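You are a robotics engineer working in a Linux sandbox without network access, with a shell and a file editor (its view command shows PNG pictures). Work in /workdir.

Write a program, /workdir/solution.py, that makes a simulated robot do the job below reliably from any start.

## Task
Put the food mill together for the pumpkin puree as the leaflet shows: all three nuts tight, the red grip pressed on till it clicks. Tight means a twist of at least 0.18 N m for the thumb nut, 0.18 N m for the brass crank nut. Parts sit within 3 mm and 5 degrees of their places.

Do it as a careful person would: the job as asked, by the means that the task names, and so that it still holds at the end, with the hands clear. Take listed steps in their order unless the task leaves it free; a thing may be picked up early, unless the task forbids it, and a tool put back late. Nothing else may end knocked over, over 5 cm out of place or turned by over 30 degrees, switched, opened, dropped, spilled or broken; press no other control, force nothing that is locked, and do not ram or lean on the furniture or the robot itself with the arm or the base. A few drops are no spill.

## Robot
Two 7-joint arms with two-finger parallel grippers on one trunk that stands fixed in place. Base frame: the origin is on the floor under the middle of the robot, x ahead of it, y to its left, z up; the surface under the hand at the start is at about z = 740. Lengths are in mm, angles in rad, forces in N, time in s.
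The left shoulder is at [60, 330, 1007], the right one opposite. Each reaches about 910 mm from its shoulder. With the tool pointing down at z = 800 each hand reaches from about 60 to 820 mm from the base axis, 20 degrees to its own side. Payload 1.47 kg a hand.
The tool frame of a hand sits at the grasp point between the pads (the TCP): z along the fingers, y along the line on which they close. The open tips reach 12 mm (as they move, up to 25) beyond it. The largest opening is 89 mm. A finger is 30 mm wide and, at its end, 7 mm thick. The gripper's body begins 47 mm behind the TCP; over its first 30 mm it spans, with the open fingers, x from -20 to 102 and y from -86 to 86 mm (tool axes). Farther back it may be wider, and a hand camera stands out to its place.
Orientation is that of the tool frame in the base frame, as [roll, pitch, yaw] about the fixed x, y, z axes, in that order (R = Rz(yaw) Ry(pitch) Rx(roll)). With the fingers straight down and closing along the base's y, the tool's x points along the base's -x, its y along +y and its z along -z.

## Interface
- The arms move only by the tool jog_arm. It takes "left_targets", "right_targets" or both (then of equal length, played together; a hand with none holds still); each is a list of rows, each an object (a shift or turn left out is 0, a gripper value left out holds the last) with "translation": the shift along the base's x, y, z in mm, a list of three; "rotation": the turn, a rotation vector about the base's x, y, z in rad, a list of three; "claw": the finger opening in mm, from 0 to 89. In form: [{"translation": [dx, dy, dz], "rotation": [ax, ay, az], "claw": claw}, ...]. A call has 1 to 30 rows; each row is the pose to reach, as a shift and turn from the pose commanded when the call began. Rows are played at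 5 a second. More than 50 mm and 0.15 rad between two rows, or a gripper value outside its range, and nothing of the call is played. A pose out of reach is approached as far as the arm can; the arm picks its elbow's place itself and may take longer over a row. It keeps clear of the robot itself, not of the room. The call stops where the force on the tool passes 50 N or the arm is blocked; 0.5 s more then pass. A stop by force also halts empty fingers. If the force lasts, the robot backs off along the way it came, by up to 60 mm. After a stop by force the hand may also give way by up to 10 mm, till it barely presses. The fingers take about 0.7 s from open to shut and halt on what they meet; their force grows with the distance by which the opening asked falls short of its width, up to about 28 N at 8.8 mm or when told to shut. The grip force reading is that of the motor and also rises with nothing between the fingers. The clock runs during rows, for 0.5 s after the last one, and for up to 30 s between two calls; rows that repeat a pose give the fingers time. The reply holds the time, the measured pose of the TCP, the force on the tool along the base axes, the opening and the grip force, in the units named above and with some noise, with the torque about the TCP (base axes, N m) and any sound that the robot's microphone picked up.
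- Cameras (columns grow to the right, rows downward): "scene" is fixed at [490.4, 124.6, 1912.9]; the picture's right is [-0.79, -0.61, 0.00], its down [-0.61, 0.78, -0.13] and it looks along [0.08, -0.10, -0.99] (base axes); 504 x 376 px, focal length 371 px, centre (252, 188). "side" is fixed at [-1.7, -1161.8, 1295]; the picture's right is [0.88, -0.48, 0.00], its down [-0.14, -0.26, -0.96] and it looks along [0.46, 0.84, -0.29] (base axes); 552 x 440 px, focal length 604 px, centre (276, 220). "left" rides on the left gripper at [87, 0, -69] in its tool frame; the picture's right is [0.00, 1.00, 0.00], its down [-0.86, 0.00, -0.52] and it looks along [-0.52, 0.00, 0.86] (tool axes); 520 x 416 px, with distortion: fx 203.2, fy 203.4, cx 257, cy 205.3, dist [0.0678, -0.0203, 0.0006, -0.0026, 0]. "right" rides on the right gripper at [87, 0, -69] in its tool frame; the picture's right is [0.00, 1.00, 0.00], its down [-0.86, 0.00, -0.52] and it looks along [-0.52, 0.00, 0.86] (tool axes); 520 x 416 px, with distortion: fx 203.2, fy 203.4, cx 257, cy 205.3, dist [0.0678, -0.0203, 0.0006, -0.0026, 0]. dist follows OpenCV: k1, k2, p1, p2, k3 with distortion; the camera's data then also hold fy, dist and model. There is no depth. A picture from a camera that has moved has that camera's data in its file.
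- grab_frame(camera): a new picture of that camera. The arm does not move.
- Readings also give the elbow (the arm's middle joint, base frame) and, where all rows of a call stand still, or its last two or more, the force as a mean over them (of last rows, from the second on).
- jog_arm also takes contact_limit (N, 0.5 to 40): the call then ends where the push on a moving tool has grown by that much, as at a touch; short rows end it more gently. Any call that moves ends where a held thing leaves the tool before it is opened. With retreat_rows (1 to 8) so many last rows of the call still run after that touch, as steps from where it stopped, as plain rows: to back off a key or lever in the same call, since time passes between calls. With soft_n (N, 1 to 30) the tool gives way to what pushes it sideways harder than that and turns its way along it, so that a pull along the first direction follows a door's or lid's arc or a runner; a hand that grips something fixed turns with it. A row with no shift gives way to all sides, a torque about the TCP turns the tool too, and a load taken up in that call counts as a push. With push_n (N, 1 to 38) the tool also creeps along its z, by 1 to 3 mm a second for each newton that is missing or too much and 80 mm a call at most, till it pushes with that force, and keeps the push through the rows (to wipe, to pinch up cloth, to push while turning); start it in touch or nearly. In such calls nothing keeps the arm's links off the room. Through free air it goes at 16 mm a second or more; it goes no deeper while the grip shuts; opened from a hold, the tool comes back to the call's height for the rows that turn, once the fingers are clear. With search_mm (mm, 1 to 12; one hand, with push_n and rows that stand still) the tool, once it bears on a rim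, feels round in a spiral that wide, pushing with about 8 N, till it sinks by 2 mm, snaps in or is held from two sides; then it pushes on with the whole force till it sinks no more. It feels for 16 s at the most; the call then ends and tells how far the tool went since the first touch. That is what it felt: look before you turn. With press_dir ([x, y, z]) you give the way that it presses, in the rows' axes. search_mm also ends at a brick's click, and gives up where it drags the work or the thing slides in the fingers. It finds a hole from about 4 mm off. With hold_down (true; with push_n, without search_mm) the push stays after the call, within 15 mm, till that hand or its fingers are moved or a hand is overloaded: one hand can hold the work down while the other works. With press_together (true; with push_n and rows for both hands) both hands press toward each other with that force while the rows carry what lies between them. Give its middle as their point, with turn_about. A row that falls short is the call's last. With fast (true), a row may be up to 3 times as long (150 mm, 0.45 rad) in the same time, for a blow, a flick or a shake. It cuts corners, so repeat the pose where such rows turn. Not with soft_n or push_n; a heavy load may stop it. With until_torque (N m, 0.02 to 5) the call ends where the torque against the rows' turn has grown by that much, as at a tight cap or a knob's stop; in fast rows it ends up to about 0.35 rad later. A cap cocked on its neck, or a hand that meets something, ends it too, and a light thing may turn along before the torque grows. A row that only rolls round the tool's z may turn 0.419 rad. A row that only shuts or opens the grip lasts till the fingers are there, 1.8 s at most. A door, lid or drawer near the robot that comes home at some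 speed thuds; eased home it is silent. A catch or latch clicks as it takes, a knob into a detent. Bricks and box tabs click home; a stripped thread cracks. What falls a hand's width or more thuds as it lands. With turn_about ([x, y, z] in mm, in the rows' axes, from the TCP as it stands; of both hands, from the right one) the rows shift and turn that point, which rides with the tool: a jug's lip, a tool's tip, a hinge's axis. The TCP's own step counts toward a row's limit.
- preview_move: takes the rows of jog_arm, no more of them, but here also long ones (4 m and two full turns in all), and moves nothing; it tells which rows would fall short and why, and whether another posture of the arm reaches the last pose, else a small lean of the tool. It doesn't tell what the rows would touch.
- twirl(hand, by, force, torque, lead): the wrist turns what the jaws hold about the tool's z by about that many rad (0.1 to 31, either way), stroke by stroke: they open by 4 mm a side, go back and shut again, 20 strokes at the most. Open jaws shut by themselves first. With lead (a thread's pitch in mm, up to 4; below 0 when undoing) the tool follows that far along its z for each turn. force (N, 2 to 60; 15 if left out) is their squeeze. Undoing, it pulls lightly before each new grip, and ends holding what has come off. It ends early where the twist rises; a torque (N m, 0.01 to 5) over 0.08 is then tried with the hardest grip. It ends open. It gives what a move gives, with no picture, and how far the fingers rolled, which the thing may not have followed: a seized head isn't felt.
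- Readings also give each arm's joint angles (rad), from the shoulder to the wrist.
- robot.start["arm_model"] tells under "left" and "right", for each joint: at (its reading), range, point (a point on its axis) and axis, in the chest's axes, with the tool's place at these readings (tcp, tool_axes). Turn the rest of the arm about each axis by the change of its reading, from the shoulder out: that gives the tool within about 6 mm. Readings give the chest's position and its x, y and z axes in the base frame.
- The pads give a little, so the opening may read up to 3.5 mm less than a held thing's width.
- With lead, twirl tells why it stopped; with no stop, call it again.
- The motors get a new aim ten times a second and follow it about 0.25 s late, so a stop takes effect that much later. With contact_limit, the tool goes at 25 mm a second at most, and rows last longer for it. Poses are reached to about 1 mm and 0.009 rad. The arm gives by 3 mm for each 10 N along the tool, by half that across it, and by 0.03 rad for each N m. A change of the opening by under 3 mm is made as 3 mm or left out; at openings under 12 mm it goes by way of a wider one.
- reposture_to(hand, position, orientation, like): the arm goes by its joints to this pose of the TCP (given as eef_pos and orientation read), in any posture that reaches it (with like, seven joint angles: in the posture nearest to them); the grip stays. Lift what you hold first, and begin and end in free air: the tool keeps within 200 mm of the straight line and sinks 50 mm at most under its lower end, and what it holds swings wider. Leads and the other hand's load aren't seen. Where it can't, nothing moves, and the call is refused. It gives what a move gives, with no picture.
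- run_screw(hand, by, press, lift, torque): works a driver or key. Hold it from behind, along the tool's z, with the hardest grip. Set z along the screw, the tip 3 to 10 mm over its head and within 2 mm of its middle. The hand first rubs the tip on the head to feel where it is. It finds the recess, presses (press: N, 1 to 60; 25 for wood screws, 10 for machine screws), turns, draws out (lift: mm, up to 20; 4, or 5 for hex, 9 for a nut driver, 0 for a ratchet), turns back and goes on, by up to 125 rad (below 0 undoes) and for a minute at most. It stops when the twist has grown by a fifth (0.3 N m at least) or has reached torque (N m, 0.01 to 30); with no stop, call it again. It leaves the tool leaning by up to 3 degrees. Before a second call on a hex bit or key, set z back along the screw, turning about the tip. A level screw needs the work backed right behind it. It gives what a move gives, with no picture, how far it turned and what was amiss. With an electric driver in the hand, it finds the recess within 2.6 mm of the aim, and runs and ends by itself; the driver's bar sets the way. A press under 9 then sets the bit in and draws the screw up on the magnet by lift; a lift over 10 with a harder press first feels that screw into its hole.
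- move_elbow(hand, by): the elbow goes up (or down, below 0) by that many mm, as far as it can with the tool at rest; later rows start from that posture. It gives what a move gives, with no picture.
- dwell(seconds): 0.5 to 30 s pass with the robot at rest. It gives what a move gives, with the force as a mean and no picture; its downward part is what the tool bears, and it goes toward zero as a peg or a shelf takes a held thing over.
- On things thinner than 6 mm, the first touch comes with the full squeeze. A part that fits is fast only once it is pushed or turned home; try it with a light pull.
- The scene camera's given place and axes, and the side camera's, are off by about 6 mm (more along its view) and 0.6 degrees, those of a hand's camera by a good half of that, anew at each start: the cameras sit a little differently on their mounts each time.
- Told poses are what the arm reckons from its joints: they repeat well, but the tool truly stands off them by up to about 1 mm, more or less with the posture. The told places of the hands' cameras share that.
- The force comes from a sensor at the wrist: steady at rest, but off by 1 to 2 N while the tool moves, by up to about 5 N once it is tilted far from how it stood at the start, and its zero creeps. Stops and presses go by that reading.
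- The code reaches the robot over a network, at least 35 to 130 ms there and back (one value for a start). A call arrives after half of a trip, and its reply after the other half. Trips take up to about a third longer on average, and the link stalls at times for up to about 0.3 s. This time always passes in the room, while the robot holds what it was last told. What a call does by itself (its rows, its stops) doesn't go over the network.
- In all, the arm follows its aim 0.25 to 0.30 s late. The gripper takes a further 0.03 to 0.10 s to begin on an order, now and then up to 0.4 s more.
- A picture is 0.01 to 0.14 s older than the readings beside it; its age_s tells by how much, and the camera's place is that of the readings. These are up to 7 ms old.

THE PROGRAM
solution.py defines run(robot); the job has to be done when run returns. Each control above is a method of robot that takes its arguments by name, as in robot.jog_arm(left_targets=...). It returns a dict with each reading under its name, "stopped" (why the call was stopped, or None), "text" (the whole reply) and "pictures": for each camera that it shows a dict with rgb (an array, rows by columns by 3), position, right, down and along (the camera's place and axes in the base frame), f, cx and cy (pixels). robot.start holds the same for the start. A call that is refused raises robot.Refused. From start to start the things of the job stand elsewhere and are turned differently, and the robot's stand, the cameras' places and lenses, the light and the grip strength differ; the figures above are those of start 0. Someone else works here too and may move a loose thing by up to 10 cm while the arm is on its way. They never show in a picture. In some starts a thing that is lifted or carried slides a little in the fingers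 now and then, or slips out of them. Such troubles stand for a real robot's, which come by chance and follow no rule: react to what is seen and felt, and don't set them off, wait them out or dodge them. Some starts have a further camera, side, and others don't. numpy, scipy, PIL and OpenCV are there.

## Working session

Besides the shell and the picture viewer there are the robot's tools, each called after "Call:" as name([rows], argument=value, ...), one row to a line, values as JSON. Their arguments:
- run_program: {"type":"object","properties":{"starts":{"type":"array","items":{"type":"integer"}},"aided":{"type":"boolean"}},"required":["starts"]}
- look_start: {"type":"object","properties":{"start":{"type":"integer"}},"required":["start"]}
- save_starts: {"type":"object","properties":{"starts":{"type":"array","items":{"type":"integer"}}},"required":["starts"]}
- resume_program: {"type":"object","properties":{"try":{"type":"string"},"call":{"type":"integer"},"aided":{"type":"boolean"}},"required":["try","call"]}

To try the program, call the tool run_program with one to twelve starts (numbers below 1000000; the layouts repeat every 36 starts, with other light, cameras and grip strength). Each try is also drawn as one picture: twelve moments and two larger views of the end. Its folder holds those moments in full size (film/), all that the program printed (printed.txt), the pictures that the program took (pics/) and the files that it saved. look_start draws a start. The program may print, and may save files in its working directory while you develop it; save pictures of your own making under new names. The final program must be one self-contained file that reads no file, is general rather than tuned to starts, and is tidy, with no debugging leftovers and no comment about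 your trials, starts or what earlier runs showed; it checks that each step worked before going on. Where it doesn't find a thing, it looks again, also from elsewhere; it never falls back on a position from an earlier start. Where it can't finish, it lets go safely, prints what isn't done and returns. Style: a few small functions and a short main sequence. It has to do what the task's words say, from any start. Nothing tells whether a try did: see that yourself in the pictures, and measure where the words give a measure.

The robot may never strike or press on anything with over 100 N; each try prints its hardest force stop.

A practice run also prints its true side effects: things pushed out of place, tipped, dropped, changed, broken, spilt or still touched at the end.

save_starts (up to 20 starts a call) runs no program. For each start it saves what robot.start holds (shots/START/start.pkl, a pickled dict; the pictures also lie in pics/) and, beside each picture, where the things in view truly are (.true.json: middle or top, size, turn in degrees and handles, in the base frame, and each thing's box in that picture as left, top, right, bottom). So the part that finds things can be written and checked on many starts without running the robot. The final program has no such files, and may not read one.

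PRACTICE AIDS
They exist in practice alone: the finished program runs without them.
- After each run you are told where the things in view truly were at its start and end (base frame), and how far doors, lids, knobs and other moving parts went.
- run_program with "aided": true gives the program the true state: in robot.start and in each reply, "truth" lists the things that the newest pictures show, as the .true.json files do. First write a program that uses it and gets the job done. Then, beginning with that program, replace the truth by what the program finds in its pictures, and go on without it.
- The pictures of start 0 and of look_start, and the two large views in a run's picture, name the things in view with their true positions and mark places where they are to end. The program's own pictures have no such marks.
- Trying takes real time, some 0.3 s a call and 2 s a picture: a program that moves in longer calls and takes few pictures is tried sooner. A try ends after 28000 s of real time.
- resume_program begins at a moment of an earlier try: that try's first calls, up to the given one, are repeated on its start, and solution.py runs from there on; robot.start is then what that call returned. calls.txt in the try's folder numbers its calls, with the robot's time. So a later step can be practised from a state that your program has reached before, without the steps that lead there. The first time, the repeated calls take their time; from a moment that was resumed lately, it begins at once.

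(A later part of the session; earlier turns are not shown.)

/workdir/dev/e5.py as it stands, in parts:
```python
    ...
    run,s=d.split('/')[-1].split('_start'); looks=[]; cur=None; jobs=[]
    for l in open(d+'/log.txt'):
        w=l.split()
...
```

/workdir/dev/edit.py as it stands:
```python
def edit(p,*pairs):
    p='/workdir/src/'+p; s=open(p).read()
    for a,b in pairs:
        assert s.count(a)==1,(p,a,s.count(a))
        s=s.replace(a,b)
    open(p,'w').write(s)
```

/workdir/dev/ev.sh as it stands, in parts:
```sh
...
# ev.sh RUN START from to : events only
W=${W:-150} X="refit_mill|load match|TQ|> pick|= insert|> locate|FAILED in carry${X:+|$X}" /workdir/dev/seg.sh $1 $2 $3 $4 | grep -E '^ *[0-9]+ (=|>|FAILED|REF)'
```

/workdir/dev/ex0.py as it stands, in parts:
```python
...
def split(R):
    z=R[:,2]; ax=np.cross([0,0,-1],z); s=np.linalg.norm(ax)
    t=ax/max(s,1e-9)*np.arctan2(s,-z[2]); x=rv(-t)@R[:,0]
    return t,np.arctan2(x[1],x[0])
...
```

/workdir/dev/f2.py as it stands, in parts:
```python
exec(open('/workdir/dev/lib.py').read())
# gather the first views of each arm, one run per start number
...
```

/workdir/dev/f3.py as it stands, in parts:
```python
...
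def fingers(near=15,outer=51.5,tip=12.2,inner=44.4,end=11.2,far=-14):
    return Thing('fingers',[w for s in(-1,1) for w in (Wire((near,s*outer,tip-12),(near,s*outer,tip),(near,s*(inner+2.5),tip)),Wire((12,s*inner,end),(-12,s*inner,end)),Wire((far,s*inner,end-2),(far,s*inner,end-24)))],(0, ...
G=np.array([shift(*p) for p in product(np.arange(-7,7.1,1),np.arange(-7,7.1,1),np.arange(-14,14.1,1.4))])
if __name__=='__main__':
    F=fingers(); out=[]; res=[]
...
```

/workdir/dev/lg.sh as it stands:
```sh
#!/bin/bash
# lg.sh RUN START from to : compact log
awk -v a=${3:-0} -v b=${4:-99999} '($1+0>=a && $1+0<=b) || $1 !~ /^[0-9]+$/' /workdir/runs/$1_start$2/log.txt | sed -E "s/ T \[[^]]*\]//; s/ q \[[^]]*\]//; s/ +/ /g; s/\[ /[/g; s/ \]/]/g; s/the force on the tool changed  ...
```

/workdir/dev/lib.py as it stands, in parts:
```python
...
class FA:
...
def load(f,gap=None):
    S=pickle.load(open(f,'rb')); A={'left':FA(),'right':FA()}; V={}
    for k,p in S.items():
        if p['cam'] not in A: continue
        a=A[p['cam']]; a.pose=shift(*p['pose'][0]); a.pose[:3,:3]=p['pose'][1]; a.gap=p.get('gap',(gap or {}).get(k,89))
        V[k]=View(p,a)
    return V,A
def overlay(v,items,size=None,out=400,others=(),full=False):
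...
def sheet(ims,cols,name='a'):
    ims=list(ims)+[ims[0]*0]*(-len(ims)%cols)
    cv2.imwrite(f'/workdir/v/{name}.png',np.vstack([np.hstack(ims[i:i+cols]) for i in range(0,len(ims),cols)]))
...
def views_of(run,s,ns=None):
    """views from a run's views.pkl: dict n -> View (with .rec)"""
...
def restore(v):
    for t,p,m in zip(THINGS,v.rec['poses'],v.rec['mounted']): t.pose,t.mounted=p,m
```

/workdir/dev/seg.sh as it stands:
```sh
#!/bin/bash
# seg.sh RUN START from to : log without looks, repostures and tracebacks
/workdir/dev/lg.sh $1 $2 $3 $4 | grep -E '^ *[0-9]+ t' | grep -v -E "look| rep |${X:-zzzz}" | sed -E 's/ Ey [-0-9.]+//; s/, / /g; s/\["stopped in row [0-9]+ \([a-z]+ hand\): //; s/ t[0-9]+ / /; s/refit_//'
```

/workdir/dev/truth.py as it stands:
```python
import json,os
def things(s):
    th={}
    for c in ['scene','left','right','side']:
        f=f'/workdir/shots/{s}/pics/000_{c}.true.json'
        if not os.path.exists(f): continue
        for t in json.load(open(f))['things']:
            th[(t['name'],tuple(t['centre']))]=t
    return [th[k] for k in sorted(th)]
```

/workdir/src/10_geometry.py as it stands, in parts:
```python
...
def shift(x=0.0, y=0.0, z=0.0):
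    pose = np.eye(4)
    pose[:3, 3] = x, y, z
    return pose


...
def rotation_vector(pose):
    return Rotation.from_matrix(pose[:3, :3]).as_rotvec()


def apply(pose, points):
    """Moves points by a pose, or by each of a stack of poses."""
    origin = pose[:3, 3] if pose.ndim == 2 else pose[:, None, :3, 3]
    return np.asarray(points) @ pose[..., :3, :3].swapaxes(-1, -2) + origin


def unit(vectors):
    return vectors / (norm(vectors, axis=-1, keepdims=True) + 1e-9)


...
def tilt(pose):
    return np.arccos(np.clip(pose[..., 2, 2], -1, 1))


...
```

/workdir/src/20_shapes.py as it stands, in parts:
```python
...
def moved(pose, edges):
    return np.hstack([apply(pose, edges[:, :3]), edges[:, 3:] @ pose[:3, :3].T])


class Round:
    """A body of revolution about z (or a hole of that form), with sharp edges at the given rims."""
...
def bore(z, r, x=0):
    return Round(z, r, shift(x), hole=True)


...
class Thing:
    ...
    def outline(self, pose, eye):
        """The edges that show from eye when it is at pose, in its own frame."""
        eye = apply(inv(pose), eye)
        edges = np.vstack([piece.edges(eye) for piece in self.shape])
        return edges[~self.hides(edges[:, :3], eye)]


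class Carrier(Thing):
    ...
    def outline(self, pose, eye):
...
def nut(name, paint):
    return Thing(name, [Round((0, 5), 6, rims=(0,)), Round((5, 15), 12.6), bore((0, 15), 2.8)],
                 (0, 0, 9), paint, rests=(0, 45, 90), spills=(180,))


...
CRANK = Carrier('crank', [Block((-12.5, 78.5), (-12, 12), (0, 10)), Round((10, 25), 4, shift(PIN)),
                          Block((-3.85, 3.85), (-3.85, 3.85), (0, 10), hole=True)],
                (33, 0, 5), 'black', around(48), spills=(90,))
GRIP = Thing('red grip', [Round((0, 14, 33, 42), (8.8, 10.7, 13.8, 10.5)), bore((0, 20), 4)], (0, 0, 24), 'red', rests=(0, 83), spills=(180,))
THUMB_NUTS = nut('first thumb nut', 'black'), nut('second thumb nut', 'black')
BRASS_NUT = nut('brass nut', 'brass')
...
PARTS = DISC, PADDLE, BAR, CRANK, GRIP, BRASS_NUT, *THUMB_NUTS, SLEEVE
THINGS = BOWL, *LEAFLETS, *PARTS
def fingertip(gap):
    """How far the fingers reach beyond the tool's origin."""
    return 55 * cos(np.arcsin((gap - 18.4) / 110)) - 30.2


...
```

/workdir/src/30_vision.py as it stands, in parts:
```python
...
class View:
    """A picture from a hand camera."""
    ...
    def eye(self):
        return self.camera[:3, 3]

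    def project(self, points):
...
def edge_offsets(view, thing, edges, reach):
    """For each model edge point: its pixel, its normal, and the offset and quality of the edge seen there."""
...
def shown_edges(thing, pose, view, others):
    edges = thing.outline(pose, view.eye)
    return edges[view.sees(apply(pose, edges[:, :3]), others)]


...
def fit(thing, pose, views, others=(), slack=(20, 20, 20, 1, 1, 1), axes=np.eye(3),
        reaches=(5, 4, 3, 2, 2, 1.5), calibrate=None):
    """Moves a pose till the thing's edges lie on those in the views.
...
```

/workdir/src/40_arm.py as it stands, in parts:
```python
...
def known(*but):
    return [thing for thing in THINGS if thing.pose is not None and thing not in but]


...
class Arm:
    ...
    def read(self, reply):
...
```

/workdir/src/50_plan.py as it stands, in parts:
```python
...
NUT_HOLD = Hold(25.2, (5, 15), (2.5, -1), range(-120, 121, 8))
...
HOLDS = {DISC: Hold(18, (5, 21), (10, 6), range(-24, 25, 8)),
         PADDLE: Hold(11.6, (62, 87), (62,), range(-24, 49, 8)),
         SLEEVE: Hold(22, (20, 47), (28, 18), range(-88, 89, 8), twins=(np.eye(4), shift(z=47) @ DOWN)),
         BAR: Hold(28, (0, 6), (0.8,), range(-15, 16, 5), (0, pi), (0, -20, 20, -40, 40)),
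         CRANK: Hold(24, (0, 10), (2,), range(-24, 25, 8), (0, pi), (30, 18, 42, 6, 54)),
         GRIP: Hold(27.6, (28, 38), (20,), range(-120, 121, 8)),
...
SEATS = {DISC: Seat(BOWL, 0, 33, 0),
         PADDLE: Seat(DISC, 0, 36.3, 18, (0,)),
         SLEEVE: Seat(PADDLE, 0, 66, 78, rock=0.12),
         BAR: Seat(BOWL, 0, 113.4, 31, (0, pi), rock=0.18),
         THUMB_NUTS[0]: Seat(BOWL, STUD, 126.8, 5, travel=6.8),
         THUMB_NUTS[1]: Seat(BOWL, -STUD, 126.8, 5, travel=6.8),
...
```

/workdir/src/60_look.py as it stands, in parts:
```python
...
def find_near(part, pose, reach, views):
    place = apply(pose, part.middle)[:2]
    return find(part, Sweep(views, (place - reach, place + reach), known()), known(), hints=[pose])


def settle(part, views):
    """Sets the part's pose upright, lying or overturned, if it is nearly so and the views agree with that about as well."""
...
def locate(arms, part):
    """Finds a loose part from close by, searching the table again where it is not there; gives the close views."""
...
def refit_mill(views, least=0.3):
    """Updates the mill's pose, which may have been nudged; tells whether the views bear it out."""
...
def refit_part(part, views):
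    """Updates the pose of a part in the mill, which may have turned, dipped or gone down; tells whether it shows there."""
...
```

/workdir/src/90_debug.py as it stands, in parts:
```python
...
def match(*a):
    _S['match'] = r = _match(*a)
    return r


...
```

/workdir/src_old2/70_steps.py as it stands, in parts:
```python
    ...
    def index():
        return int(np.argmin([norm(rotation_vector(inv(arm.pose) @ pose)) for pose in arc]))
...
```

```bash
cd /workdir && export OMP_NUM_THREADS=1 && cat > dev/f5.py <<'EOF'
src=open('/workdir/dev/f3.py').read().split("if __name__")[0]; exec(src)
ims=[]
for s,ns in (('67',(619,625,627)),('69',(644,651)),('75',(660,))):
    V=views_of('036',s,ns)
    for n,v in V.items():
        restore(v); T=v.rec['truth']['crank grip'][0]; g=v.rec['gap']
        P=shift(*(np.array(T['centre'])-apply(GRIP.pose,(0,0,21))))@GRIP.pose
        print(s,n,T,g,apply(GRIP.pose,(0,0,21)),v.tool[:3,3], inv(v.tool)[:3,:3]@(P-GRIP.pose)[:3,3])
        t=fingertip(g)+0.2; F=fingers(outer=g/2+6.7,tip=t+0.8,inner=g/2,end=t-1)
        u=v.project(apply(P,GRIP.middle)); k=400/130; A=np.array([[k,0,200-u[0]*k],[0,k,200-u[1]*k]])
        im=cv2.warpAffine(np.clip(255*(v.lens['rgb'][...,::-1]/255.)**0.6,0,255).astype(np.uint8),A,(400,400),flags=cv2.INTER_CUBIC)
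        for th,M,c in (GRIP,P,(0,255,0)),(F,v.tool,(255,255,0)):
            for q in v.project(apply(M,th.outline(M,v.eye)[:,:3]))*k+A[:,2]: cv2.circle(im,tuple(np.round(q*8).astype(int)),8,c,-1,cv2.LINE_AA,3)
        ims.append(im)
sheet(ims,3)
EOF
python dev/f5.py
```

```text
67 619 {'name': 'crank grip', 'centre': [652.0, 207.0, 761.0], 'size': [28.0, 28.0, 42.0], 'yaw': -85.0, 'tilt': 0, 'foot_top_z': [740.0, 782.0]} 46.1 [651.55 205.85 761.  ] [641.3 206.7 840.8] [ 0.31 -1.19  0.04]
67 625 {'name': 'crank grip', 'centre': [629.0, -84.0, 934.0], 'size': [28.0, 28.0, 42.0], 'yaw': -137.0, 'tilt': 0, 'foot_top_z': [913.0, 955.0]} 27.6 [628.29 -85.04 934.  ] [627.6 -83.2 959.4] [-0.5  -1.15 -0.07]
67 627 {'name': 'crank grip', 'centre': [628.0, -82.0, 915.0], 'size': [28.0, 28.0, 42.0], 'yaw': -136.0, 'tilt': 0, 'foot_top_z': [894.0, 936.0]} 27.6 [629.15 -85.1  915.32] [627.  -80.4 940.5] [-3.25 -0.72 -0.13]
69 644 {'name': 'crank grip', 'centre': [782.0, 260.0, 753.0], 'size': [28.0, 28.0, 42.0], 'yaw': 2.0, 'tilt': 83, 'foot_top_z': [737.0, 770.0]} 46.0 [781.96 259.95 752.51] [725.6 260.3 815.8] [ 0.32 -0.03 -0.38]
69 651 {'name': 'crank grip', 'centre': [607.0, -73.0, 934.0], 'size': [28.0, 28.0, 42.0], 'yaw': 106.0, 'tilt': 1, 'foot_top_z': [913.0, 955.0]} 27.9 [606.8  -75.18 934.26] [603.4 -60.  961.3] [ 1.57  0.74 -1.35]
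75 660 {'name': 'crank grip', 'centre': [592.0, -32.0, 934.0], 'size': [28.0, 28.0, 42.0], 'yaw': 56.0, 'tilt': 1, 'foot_top_z': [913.0, 955.0]} 28.0 [591.1  -33.75 933.8 ] [599.4 -18.6 959.2] [ 0.93 -0.06 -1.74]
```

View /workdir/v/a.png

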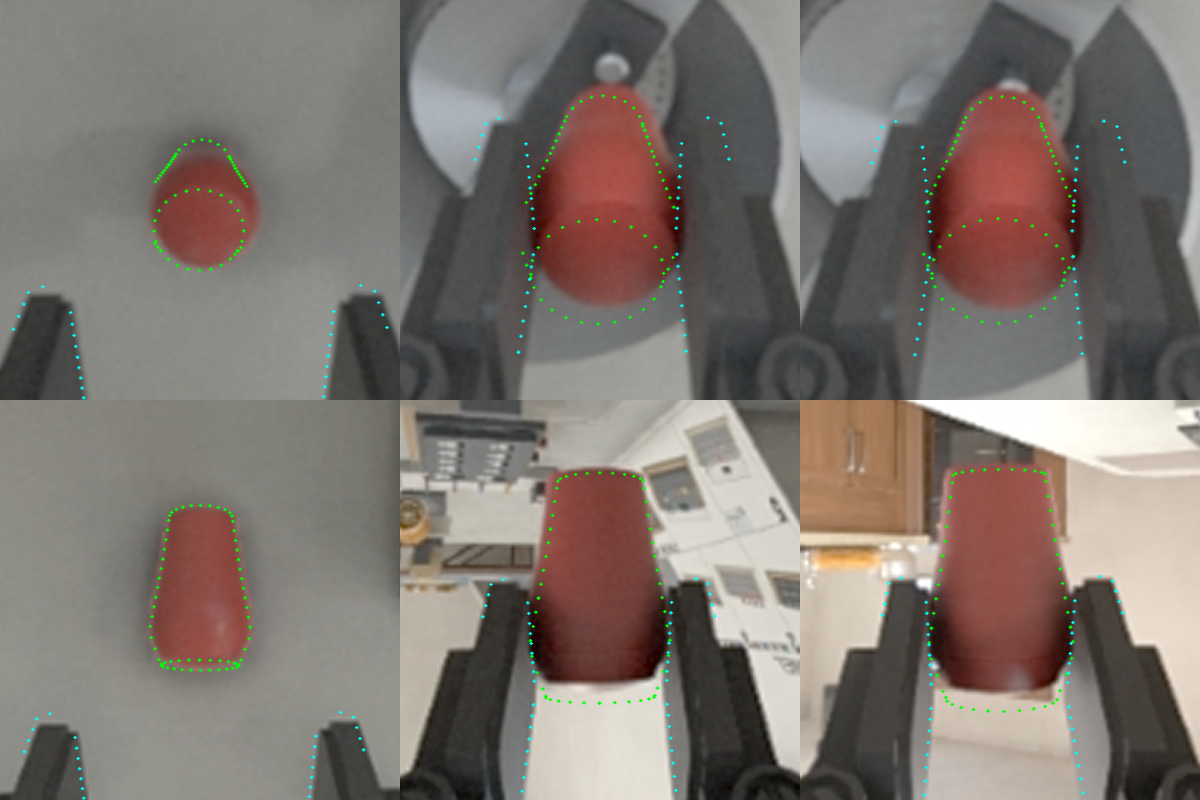

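```bash
cd /workdir && export OMP_NUM_THREADS=1 && cat > dev/g1.py <<'EOF'
exec(open('/workdir/dev/lib.py').read())
# gather in-hand views of each part: (run,start,rec)
out=[]
for d in sorted(glob.glob('/workdir/runs/0[23]*')):
    run,s=d.split('/')[-1].split('_start')
    if int(run)<24 or 31<=int(run)<=35: continue
    try: f=open(d+'/views.pkl','rb')
    except Exception: continue
    last=None
    while True:
        try: r=pickle.load(f)
        except Exception: break
        if r['load'] and r['truth'] and (last is None or last['load']!=r['load']): out.append((run,s,r))
        last=r
print(len(out),[(THINGS[k].name,sum(r['load']==k for _,_,r in out)) for k in range(3,12)])
pickle.dump(out,open('/tmp/held.pkl','wb'))
EOF
python dev/g1.py; cat > dev/g2.py <<'EOF'
exec(open('/workdir/dev/lib.py').read())
H=pickle.load(open('/tmp/held.pkl','rb'))
def mk(r):
    a=FA(); p=dict(r['picture']); p['rgb']=cv2.imdecode(p['rgb'],1); a.pose=r['pose']; a.gap=r['gap']; a.camera_error=r['error']; v=View(p,a); v.rec=r; return v
def crop(v,items,size=110,out=300,txt=''):
    u=v.project(apply(items[0][1],items[0][0].middle)); k=out/size; A=np.array([[k,0,out/2-u[0]*k],[0,k,out/2-u[1]*k]])
    im=cv2.warpAffine(np.clip(255*(v.lens['rgb'][...,::-1]/255.)**0.6,0,255).astype(np.uint8),A,(out,out),flags=cv2.INTER_CUBIC)
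    for th,M,c in items:
        for q in v.project(apply(M,shown_edges(th,M,v,())[:,:3]))*k+A[:,2]: cv2.circle(im,tuple(np.round(q*8).astype(int)),7,c,-1,cv2.LINE_AA,3)
    cv2.putText(im,txt,(3,12),0,.4,(0,255,255)); return im
if __name__=='__main__':
    ims=[]
    for run,s,r in H:
        if r['load']!=THINGS.index(GRIP): continue
        v=mk(r); P=r['poses'][r['load']]; T=r['truth']['crank grip'][0]
        ims.append(crop(v,[(GRIP,P,(0,255,0))],txt='%s:%s t%d %s'%(run,s,T['tilt'],np.round(apply(P,(0,0,21))-T['centre']))))
    sheet(ims[-20:],5)
EOF
python dev/g2.py
```

```text
401 [('sieve disc', 44), ('paddle', 52), ('cross bar', 46), ('crank', 44), ('red grip', 40), ('brass nut', 40), ('first thumb nut', 45), ('second thumb nut', 44), ('sleeve', 46)]
```

View /workdir/v/a.png

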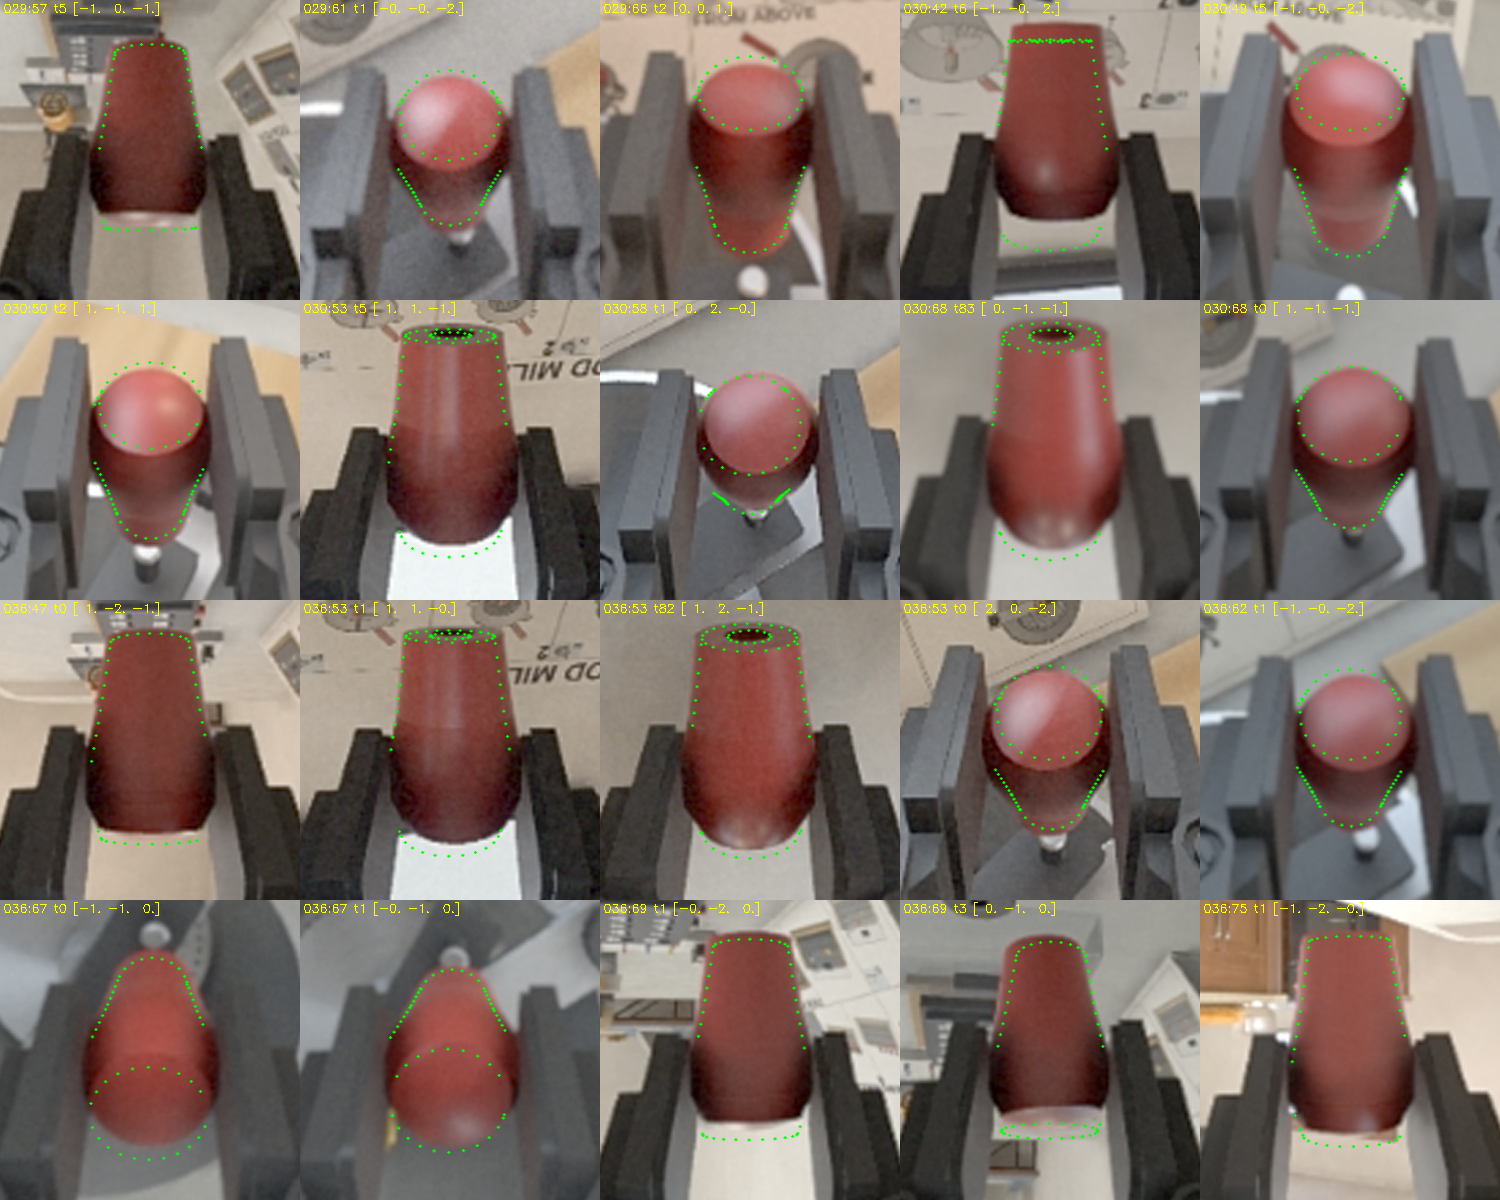

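```bash
cd /workdir && export OMP_NUM_THREADS=1 && cat > dev/g3.py <<'EOF'
exec(open('/workdir/dev/g2.py').read().split("if __name__")[0])
part=GRIP; NAME='crank grip'
V=[]
for run,s,r in H:
    if r['load']!=THINGS.index(part): continue
    P=r['poses'][r['load']]; T=r['truth'][NAME][0]
    if abs(T['tilt']-np.degrees(tilt(P)))<2.5 and norm(apply(P,(0,0,21))-T['centre'])<3: V.append((mk(r),P,run+':'+s))
print(len(V))
Z=np.array([0,14,26,33,39.]); R=np.array([9.5,11.4,13.2,14,11.3])
def model(Z,R): return Thing('g',[Round(Z,R),bore((0,20),4)],(0,0,24),'red')
poses=[P for _,P,_ in V]
for it in range(6):
    G=model(Z,R); n=len(Z); A=np.eye(n+1)*0.3; b=np.zeros(n+1); ms=[]; mv=[]
    for i,(v,P,_) in enumerate(V):
        Q=fit(G,P,[v],slack=(1.5,.7,1.5,.015,.015,.03),axes=v.tool[:3,:3],reaches=(4,3,2,2)); poses[i]=Q; ms.append(match(G,Q,[v])[0])
        mv.append(inv(P)[:3,:3]@(apply(Q,(0,0,21))-apply(P,(0,0,21))))
        e=shown_edges(G,Q,v,()); e=e[hypot(e[:,0],e[:,1])>6]; w=moved(Q,e)
        px,nm,off,q=edge_offsets(v,G,w,2.5); wt=q*np.maximum(1-(off/2.5)**2,0)**2
        sl=((v.project(w[:,:3]+0.01*np.eye(3)[:,None])-px)*nm).sum(2).T*100
        rad=unit(e[:,:3]*(1,1,0))@Q[:3,:3].T; dr=(sl*rad).sum(1); dz=sl@Q[:3,2]
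        Js=np.c_[np.array([np.interp(e[:,2],Z,np.eye(n)[k]) for k in range(n)]).T*dr[:,None],dz*(e[:,2]>Z[-1]-.01)]
        Jp=np.c_[sl@v.tool[:3,:3],np.cross(w[:,:3]-apply(Q,G.middle),sl)@v.tool[:3,:3]]
        S=np.diag(1/np.array([.5,.5,.5,.01,.01,.02])**2); d=np.r_[v.tool[:3,:3].T@(apply(Q,G.middle)-apply(P,G.middle)),v.tool[:3,:3].T@rotation_vector(Q@inv(P))]
        Hp=Jp.T@(Jp*wt[:,None])+S; gp=Jp.T@(wt*off)-S@d; C=Js.T@(Jp*wt[:,None])
        A+=Js.T@(Js*wt[:,None])-C@np.linalg.solve(Hp,C.T); b+=Js.T@(wt*off)-C@np.linalg.solve(Hp,gp)
    x=np.linalg.solve(A,b); print(Z,R,'match',np.mean(ms).round(3),'moved',np.mean(mv,0),np.std(mv,0)); R=R+x[:n]; Z[-1]+=x[n]
sheet([crop(v,[(G,Q,(0,255,0))],txt=t) for (v,_,t),Q in zip(V,poses)][-15:],5)
EOF
python dev/g3.py
```

```text
30
[ 0. 14. 26. 33. 39.] [ 9.5 11.4 13.2 14.  11.3] match 0.572 moved [ 0.34  0.02 -0.06] [1.15 0.8  0.77]
[ 0.   14.   26.   33.   39.74] [ 9.92 11.5  13.8  14.23 10.99] match 0.606 moved [ 0.24 -0.16 -0.36] [0.75 0.67 0.62]
[ 0.   14.   26.   33.   39.82] [ 9.97 11.44 13.71 14.17 10.94] match 0.611 moved [ 0.23 -0.18 -0.24] [0.73 0.69 0.66]
[ 0.   14.   26.   33.   39.83] [ 9.99 11.43 13.68 14.12 10.93] match 0.611 moved [ 0.23 -0.18 -0.22] [0.72 0.69 0.67]
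[ 0.   14.   26.   33.   39.83] [ 9.99 11.43 13.67 14.08 10.93] match 0.612 moved [ 0.23 -0.18 -0.22] [0.73 0.7  0.66]
[ 0.   14.   26.   33.   39.83] [ 9.99 11.43 13.68 14.05 10.93] match 0.612 moved [ 0.23 -0.18 -0.21] [0.73 0.7  0.66]
```

View /workdir/v/a.png

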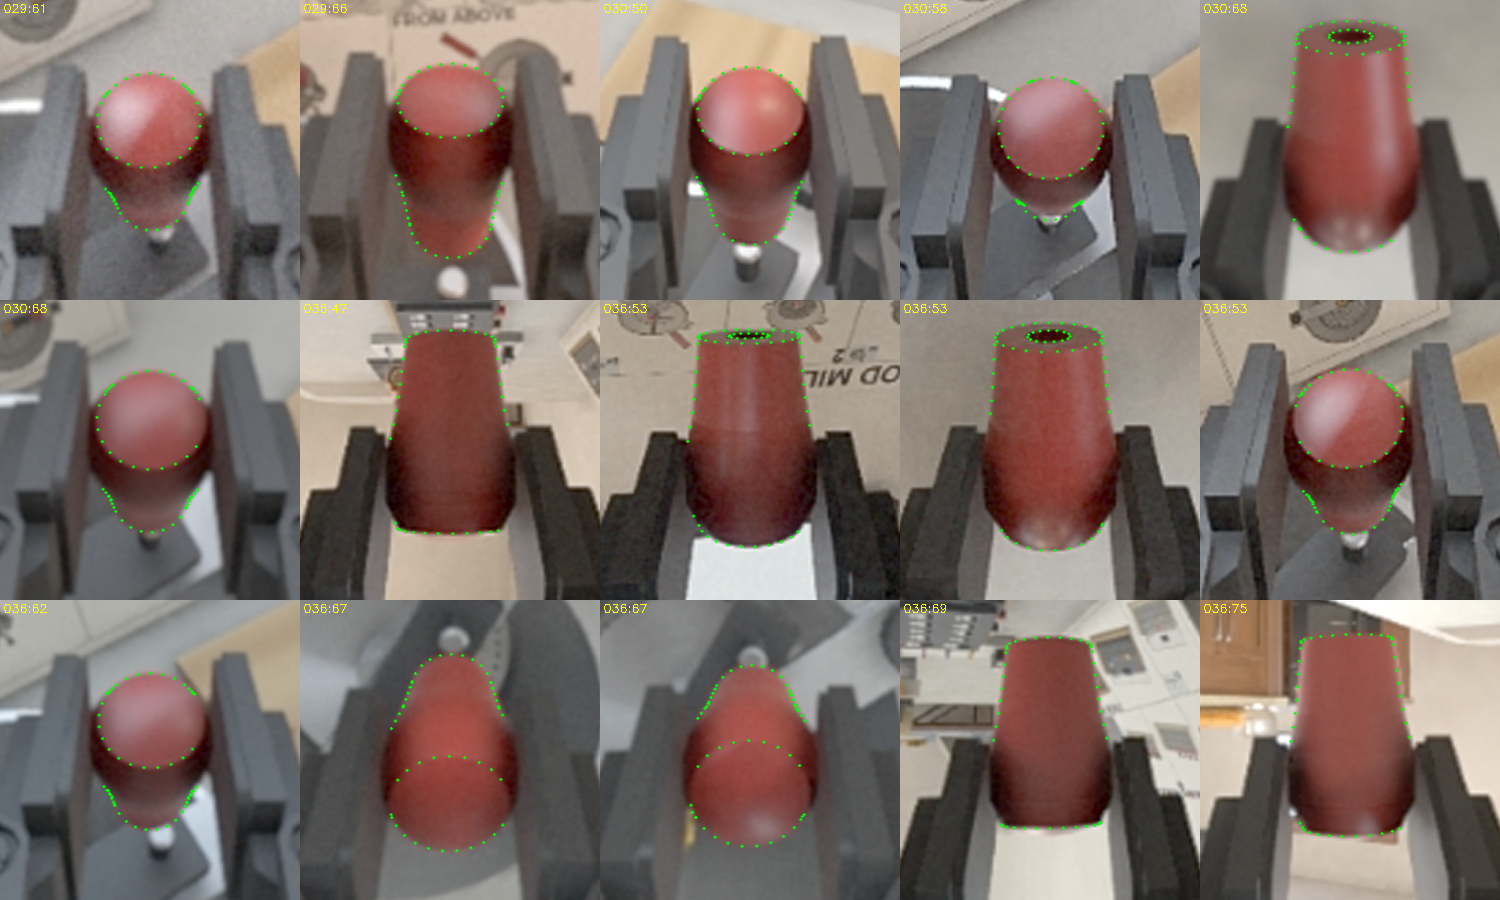

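```bash
cd /workdir && export OMP_NUM_THREADS=1 && python - <<'EOF'
exec(open('dev/edit.py').read())
edit('20_shapes.py',("GRIP = Thing('red grip', [Round((0, 14, 33, 42), (8.8, 10.7, 13.8, 10.5)), bore((0, 20), 4)], (0, 0, 24), 'red', rests=(0, 83), spills=(180,))",
"GRIP = Thing('red grip', [Round((0, 14, 26, 33, 39.9), (10, 11.4, 13.7, 14, 11)), bore((0, 20), 4)],\n             (0, 0, 24), 'red', rests=(0, 83), spills=(180,))"))
EOF
cat > dev/g4.py <<'EOF'
exec(open('/workdir/dev/g2.py').read().split("if __name__")[0])
ims=[]
for run,s,r in H:
    part=THINGS[r['load']]
    if HOLDS[part] is not NUT_HOLD or run<'029': continue
    v=mk(r); P=r['poses'][r['load']]; c=apply(P,(0,0,7.5)); T=min(r['truth']['brass crank nut' if part is BRASS_NUT else 'thumb nut'],key=lambda t:norm(c-t['centre']))
    ims.append(crop(v,[(part,P,(0,255,0))],80,txt='%s:%s t%d %s'%(run,s,T['tilt'],np.round(c-T['centre']))))
sheet(ims[-20:],5)
EOF
python dev/g4.py
```

```text
(no output)
```

View /workdir/v/a.png

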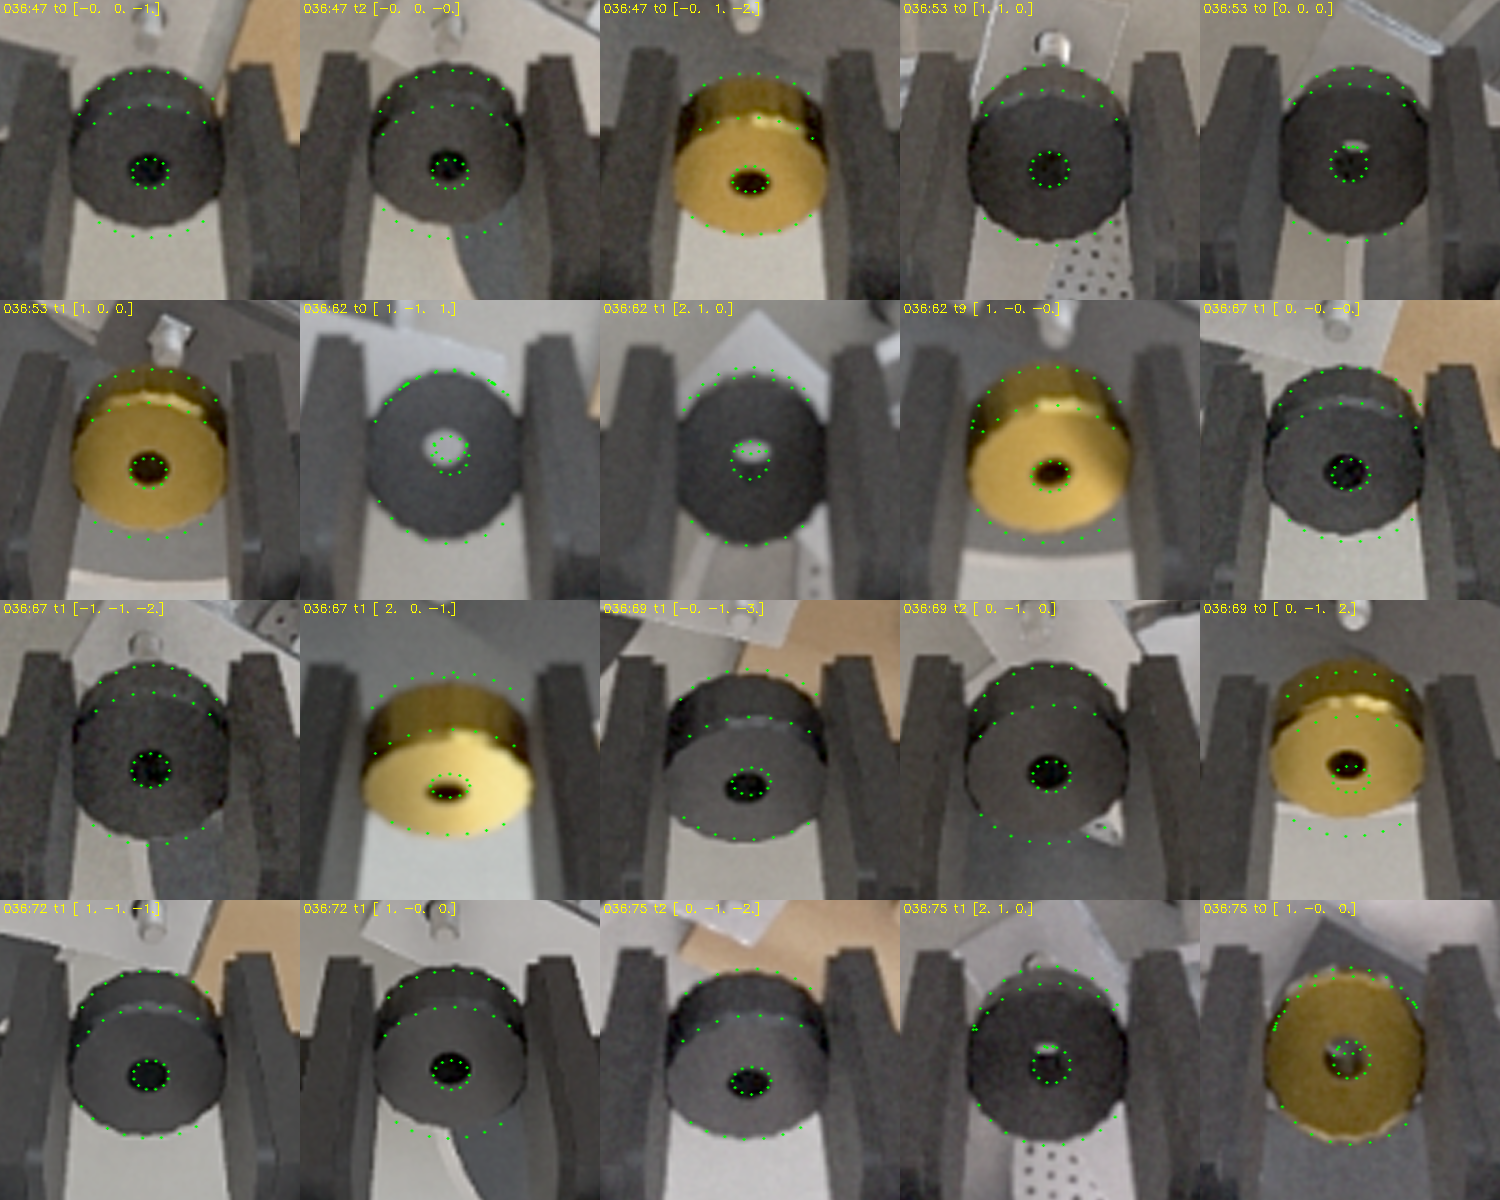

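```bash
cd /workdir && export OMP_NUM_THREADS=1 && cat > dev/g5.py <<'EOF'
exec(open('/workdir/dev/g2.py').read().split("if __name__")[0])
V=[]
for run,s,r in H:
    part=THINGS[r['load']]
    if HOLDS[part] is not NUT_HOLD: continue
    P=r['poses'][r['load']]; c=apply(P,(0,0,7.5)); T=min(r['truth']['brass crank nut' if part is BRASS_NUT else 'thumb nut'],key=lambda t:norm(c-t['centre']))
    if abs(T['tilt']-np.degrees(tilt(P)))<2.5 and norm(c-T['centre'])<2.5: V.append((mk(r),P,part is BRASS_NUT))
print(len(V))
def model(lo,hi,R,b,top=15): return Thing('n',[Round((0,lo),6,rims=(0,)),Round((lo,hi),R),Round((hi,top),8,rims=()),bore((0,top),b)],(0,0,9),'black')
for p in [(5,15,12.6,2.8),(5,14,12.6,2.8),(5,14,12.4,2.8),(5,14,12.8,2.8),(5.7,14,12.6,2.8),(4.3,14,12.6,2.8),(5,13.5,12.6,2.8),(5,14.5,12.4,2.8),(5,14,12.6,3.1),(5,14,12.6,2.5)]:
    G=model(*p); R=[]
    for v,P,br in V:
        Q=fit(G,P,[v],slack=(1.5,.7,.5,.015,.015,.03),axes=v.tool[:3,:3],reaches=(4,3,2,2))
        R.append([br,match(G,Q,[v])[0],*v.tool[:3,:3].T@(apply(Q,(0,0,7))-apply(P,(0,0,7))),np.degrees(v.tool[:3,1]@rotation_vector(Q@inv(P)))])
    R=np.array(R); print(p,'black %.3f brass %.3f'%(R[R[:,0]==0,1].mean(),R[R[:,0]==1,1].mean()),R[:,2:].mean(0),R[:,2:].std(0))
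EOF
python dev/g5.py
```

```text
105
(5, 15, 12.6, 2.8) black 0.493 brass 0.500 [ 0.38 -0.03  0.23  0.13] [0.72 0.53 0.14 0.48]
(5, 14, 12.6, 2.8) black 0.546 brass 0.550 [ 0.43 -0.05  0.   -0.24] [0.73 0.55 0.2  0.3 ]
(5, 14, 12.4, 2.8) black 0.539 brass 0.525 [ 0.62 -0.05 -0.16 -0.34] [0.73 0.53 0.2  0.32]
(5, 14, 12.8, 2.8) black 0.531 brass 0.535 [ 0.2  -0.05  0.17 -0.1 ] [0.72 0.55 0.2  0.31]
(5.7, 14, 12.6, 2.8) black 0.539 brass 0.523 [ 0.62 -0.05 -0.1  -0.2 ] [0.73 0.54 0.21 0.32]
(4.3, 14, 12.6, 2.8) black 0.528 brass 0.536 [ 0.2  -0.04  0.11 -0.28] [0.74 0.55 0.19 0.29]
(5, 13.5, 12.6, 2.8) black 0.543 brass 0.537 [ 0.4  -0.06 -0.11 -0.31] [0.73 0.54 0.21 0.32]
(5, 14.5, 12.4, 2.8) black 0.527 brass 0.523 [ 0.61 -0.04 -0.03 -0.16] [0.73 0.53 0.2  0.34]
(5, 14, 12.6, 3.1) black 0.589 brass 0.577 [ 0.41 -0.06  0.04 -0.19] [0.74 0.56 0.21 0.26]
(5, 14, 12.6, 2.5) black 0.479 brass 0.473 [ 0.42 -0.01 -0.   -0.22] [0.72 0.48 0.19 0.3 ]<string>:118: RuntimeWarning: invalid value encountered in scalar divide
```

```bash
cd /workdir && export OMP_NUM_THREADS=1 && cat > dev/g6.py <<'EOF'
# replay the close search of each locate() for some parts; usage: g6.py srcdir pattern runs...
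import sys,re
lib=open('/workdir/dev/lib.py').read().replace('/workdir/src/','/workdir/%s/'%sys.argv[1]); exec(lib)
NM={'red grip':'crank grip','brass nut':'brass crank nut','first thumb nut':'thumb nut','second thumb nut':'thumb nut'}
R=[]
for d in sorted(sum((glob.glob(f'/workdir/runs/{r}_*') for r in sys.argv[3:]),[])):
    run,s=d.split('/')[-1].split('_start'); L=open(d+'/log.txt').read().split('\n'); looks=[]; jobs=[]
    for l in L:
        m=re.match(r' *(\d+) t\d+ w\d+ +(look|> locate|= find|= settle) *(.*)',l)
        if not m: continue
        if m[2]=='look': looks.append(int(m[1]))
        elif m[2]=='= find': nf=len(looks)
        elif m[2]=='> locate': n0=len(looks)
        elif re.search(sys.argv[2],m[3].split(' [')[0]): k=len(looks)-n0; jobs.append((m[3].split(' [')[0],looks[-(4 if k==4 else 2):]))
    V=views_of(run,s,sum((j[1] for j in jobs),[]))
    for name,ns in jobs:
        vs=[V[n] for n in ns]; restore(vs[-1]); part=[p for p in PARTS if p.name==name][0]
        for t in THINGS: t.fallen=False
        c=vs[-1].tool[:3,3]; TT=vs[-1].rec['truth'][NM[name]]; mid=np.mean([v.tool[:3,3] for v in vs[:2]],0)+(70,0,0)
        T=min(TT,key=lambda t:norm((t['centre']-mid)[:2]))
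        share,pose=find_near(part,shift(*(np.array(T['centre'])+(2,1,-8))),125 if len(ns)==2 else 30,vs)
        part.pose=pose; settle(part,vs); e=apply(part.pose,(0,0,21 if part is GRIP else 7.5))-T['centre']; dt=np.degrees(tilt(part.pose))-T['tilt']
        R.append([share,*e,dt])
        if norm(e)>3.5 or abs(dt)>6: print(run,s,name,len(ns),'%.2f'%share,e,'tilt %.0f true %d'%(np.degrees(tilt(part.pose)),T['tilt']))
R=np.array(R); print(len(R),np.median(R,0),np.median(abs(R-np.median(R,0)),0), 'low shares',np.sort(R[:,0])[:6])
EOF
python - <<'EOF'
exec(open('dev/edit.py').read())
edit('20_shapes.py',("Round((5, 15), 12.6), bore((0, 15), 2.8)]","Round((5, 14, 15), (12.6, 12.6, 8), rims=(0, 1)), bore((0, 15), 3.15)]"))
EOF
(timeout 500 python dev/g6.py src_old9 'nut' 030 036 > /tmp/o1 2>&1; timeout 200 python dev/g6.py src_old9 'grip' 030 036 >> /tmp/o1 2>&1) & (timeout 500 python dev/g6.py src 'nut' 030 036 > /tmp/o2 2>&1;  timeout 200 python dev/g6.py src 'grip' 030 036 >> /tmp/o2 2>&1); wait; cat /tmp/o1; echo; cat /tmp/o2
```

```text
030 49 first thumb nut 2 0.71 [ 2.92 -1.27 -1.81] tilt 0 true 0
030 49 second thumb nut 4 0.76 [ 3.13 -2.14  0.5 ] tilt 0 true 0
030 49 brass nut 2 0.72 [ 3.2 -3.3  0.5] tilt 0 true 0
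030 50 brass nut 4 0.62 [-1.58 -2.07 -0.86] tilt 8 true 0
036 69 first thumb nut 2 0.64 [-0.06  0.24 -5.2 ] tilt 0 true 0
52 [ 0.73  0.79 -0.11  0.5   0.  ] [0.04 0.42 0.57 0.   0.  ] low shares [0.55 0.55 0.57 0.59 0.59 0.59]
17 [ 0.57  0.35 -0.6  -0.87 -0.  ] [0.03 0.53 0.58 0.07 0.  ] low shares [0.52 0.53 0.53 0.54 0.54 0.56]

030 49 first thumb nut 2 0.69 [ 2.92 -1.27 -1.5 ] tilt 0 true 0
030 49 second thumb nut 4 0.72 [ 3.1  -2.12  0.5 ] tilt 0 true 0
030 49 brass nut 2 0.71 [ 3.26 -3.37  0.5 ] tilt 0 true 0
030 50 brass nut 4 0.59 [-1.52 -1.97 -0.45] tilt 8 true 0
036 69 first thumb nut 2 0.61 [-0.05  0.19 -4.8 ] tilt 0 true 0
52 [ 0.7   0.79 -0.08  0.5   0.  ] [0.04 0.47 0.61 0.   0.  ] low shares [0.55 0.56 0.57 0.57 0.57 0.58]
17 [ 0.59  0.53 -1.02 -0.16  0.  ] [0.03 0.82 0.67 0.03 0.  ] low shares [0.52 0.53 0.54 0.54 0.55 0.56]
```

```bash
cd /workdir && export OMP_NUM_THREADS=1 && W=150 dev/seg.sh 036 47 746 760 | grep -E '= |FAILED'; W=150 dev/seg.sh 036 75 667 682 | grep -E '= |FAILED'; cat > dev/g7.py <<'EOF'
import re
exec(open('/workdir/dev/lib.py').read())
ims=[]
for d in sorted(glob.glob('/workdir/runs/036_*')):
    run,s=d.split('/')[-1].split('_start')
    for l in open(d+'/log.txt'):
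        m=re.match(r' *(\d+) t.*= sits (\w+) red grip',l)
        if m:
            n=int(m[1]); v=views_of(run,s,[n])[n]; restore(v)
            if v.rec['gap']>60: continue
            BRASS_NUT.done=True
            GRIP.pose,GRIP.mounted=SEATS[GRIP].pose,True
            a=refit_mill([v]); b=refit_part(CRANK,[v]); mb=match(CRANK,CRANK.pose,[v],known(CRANK,GRIP)); c=refit_part(GRIP,[v])
            print(s,n,m[2],a,b,'%.2f/%d'%mb,c,'%.2f/%d'%match(GRIP,GRIP.pose,[v],known(GRIP)),apply(GRIP.pose,(0,0,21))-v.rec['truth']['crank grip'][0]['centre'])
            ims.append(overlay(v,[(CRANK,CRANK.pose)],160,400,known(GRIP)))
sheet(ims,3)
EOF
python dev/g7.py
```

```text
 746 = caught True red grip
 749 = mill True m0.34/79 bowl [626. -37.9 806.] y-92.4 t0.0 ERR [0. 1.1 -0.] (y-92 t0)
 749 = part False m0.32/97 crank [613.9 -95.4 875.1] y-90.5 t0.8 ERR [-0.1 0.6 0.1] (y-90 t1)
 749 = sits False red grip
 749 FAILED in insert the red grip is not seen on its seat
 749 FAILED in carry the red grip is not seen on its seat
 758 = mill True m0.49/858 bowl [626.1 -37.8 806.] y-92.4 t0.0 ERR [0.1 1.2 -0.] (y-92 t0)
 758 = mill True m0.49/858 bowl [626.1 -37.8 806.] y-92.4 t0.0 ERR [0.1 1.2 -0.] (y-92 t0)
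 758 = part True m0.40/244 crank [613.1 -94.8 875.8] y-90.3 t0.5 ERR [-0.9 1.2 0.8] (y-90 t1)
 758 = part True m0.51/88 red grip [612.8 -127.3 893.9] y-90.3 t0.3 ERR [-1.2 2.7 -1.1] (y79 t1)
 758 = sits True red grip
 667 = caught True red grip
 670 = mill True m0.52/106 bowl [603.1 57.4 806.] y-91.9 t0.0 ERR [-0.9 -1.6 -0.] (y-91 t0)
 670 = part False m0.33/121 crank [592. -0.3 874.3] y-89.0 t0.8 ERR [0. -1.3 -0.7] (y-89 t1)
 670 = sits False red grip
 670 FAILED in insert the red grip is not seen on its seat
 670 FAILED in carry the red grip is not seen on its seat
 679 = mill True m0.61/826 bowl [601.6 57.5 806.] y-91.7 t0.0 ERR [-2.4 -1.5 -0.] (y-91 t0)
 679 = mill True m0.62/824 bowl [601.6 57.5 806.] y-91.7 t0.0 ERR [-2.4 -1.5 -0.] (y-91 t0)
 679 = part True m0.52/237 crank [590.7 0.1 875.4] y-89.0 t0.6 ERR [-1.3 -0.9 0.4] (y-89 t1)
 679 = part True m0.51/82 red grip [591.5 -32.3 892.8] y-89.0 t0.2 ERR [-0.5 0.7 -2.2] (y57 t1)
 679 = sits True red grip
47 749 False True True 0.36/95 True 0.53/66 [ 0.33  0.27 -0.87]
53 782 True True True 0.59/87 True 0.64/58 [0.59 1.1  0.71]
62 692 True True True 0.51/89 True 0.58/59 [-2.54 -1.39 -0.51]
67 780 True True True 0.55/124 True 0.58/61 [-0.22 -1.43  0.5 ]
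69 756 True True True 0.54/124 True 0.54/65 [-0.23 -0.36 -1.02]
75 670 False True True 0.42/119 True 0.58/66 [ 0.4   0.25 -1.22]
```

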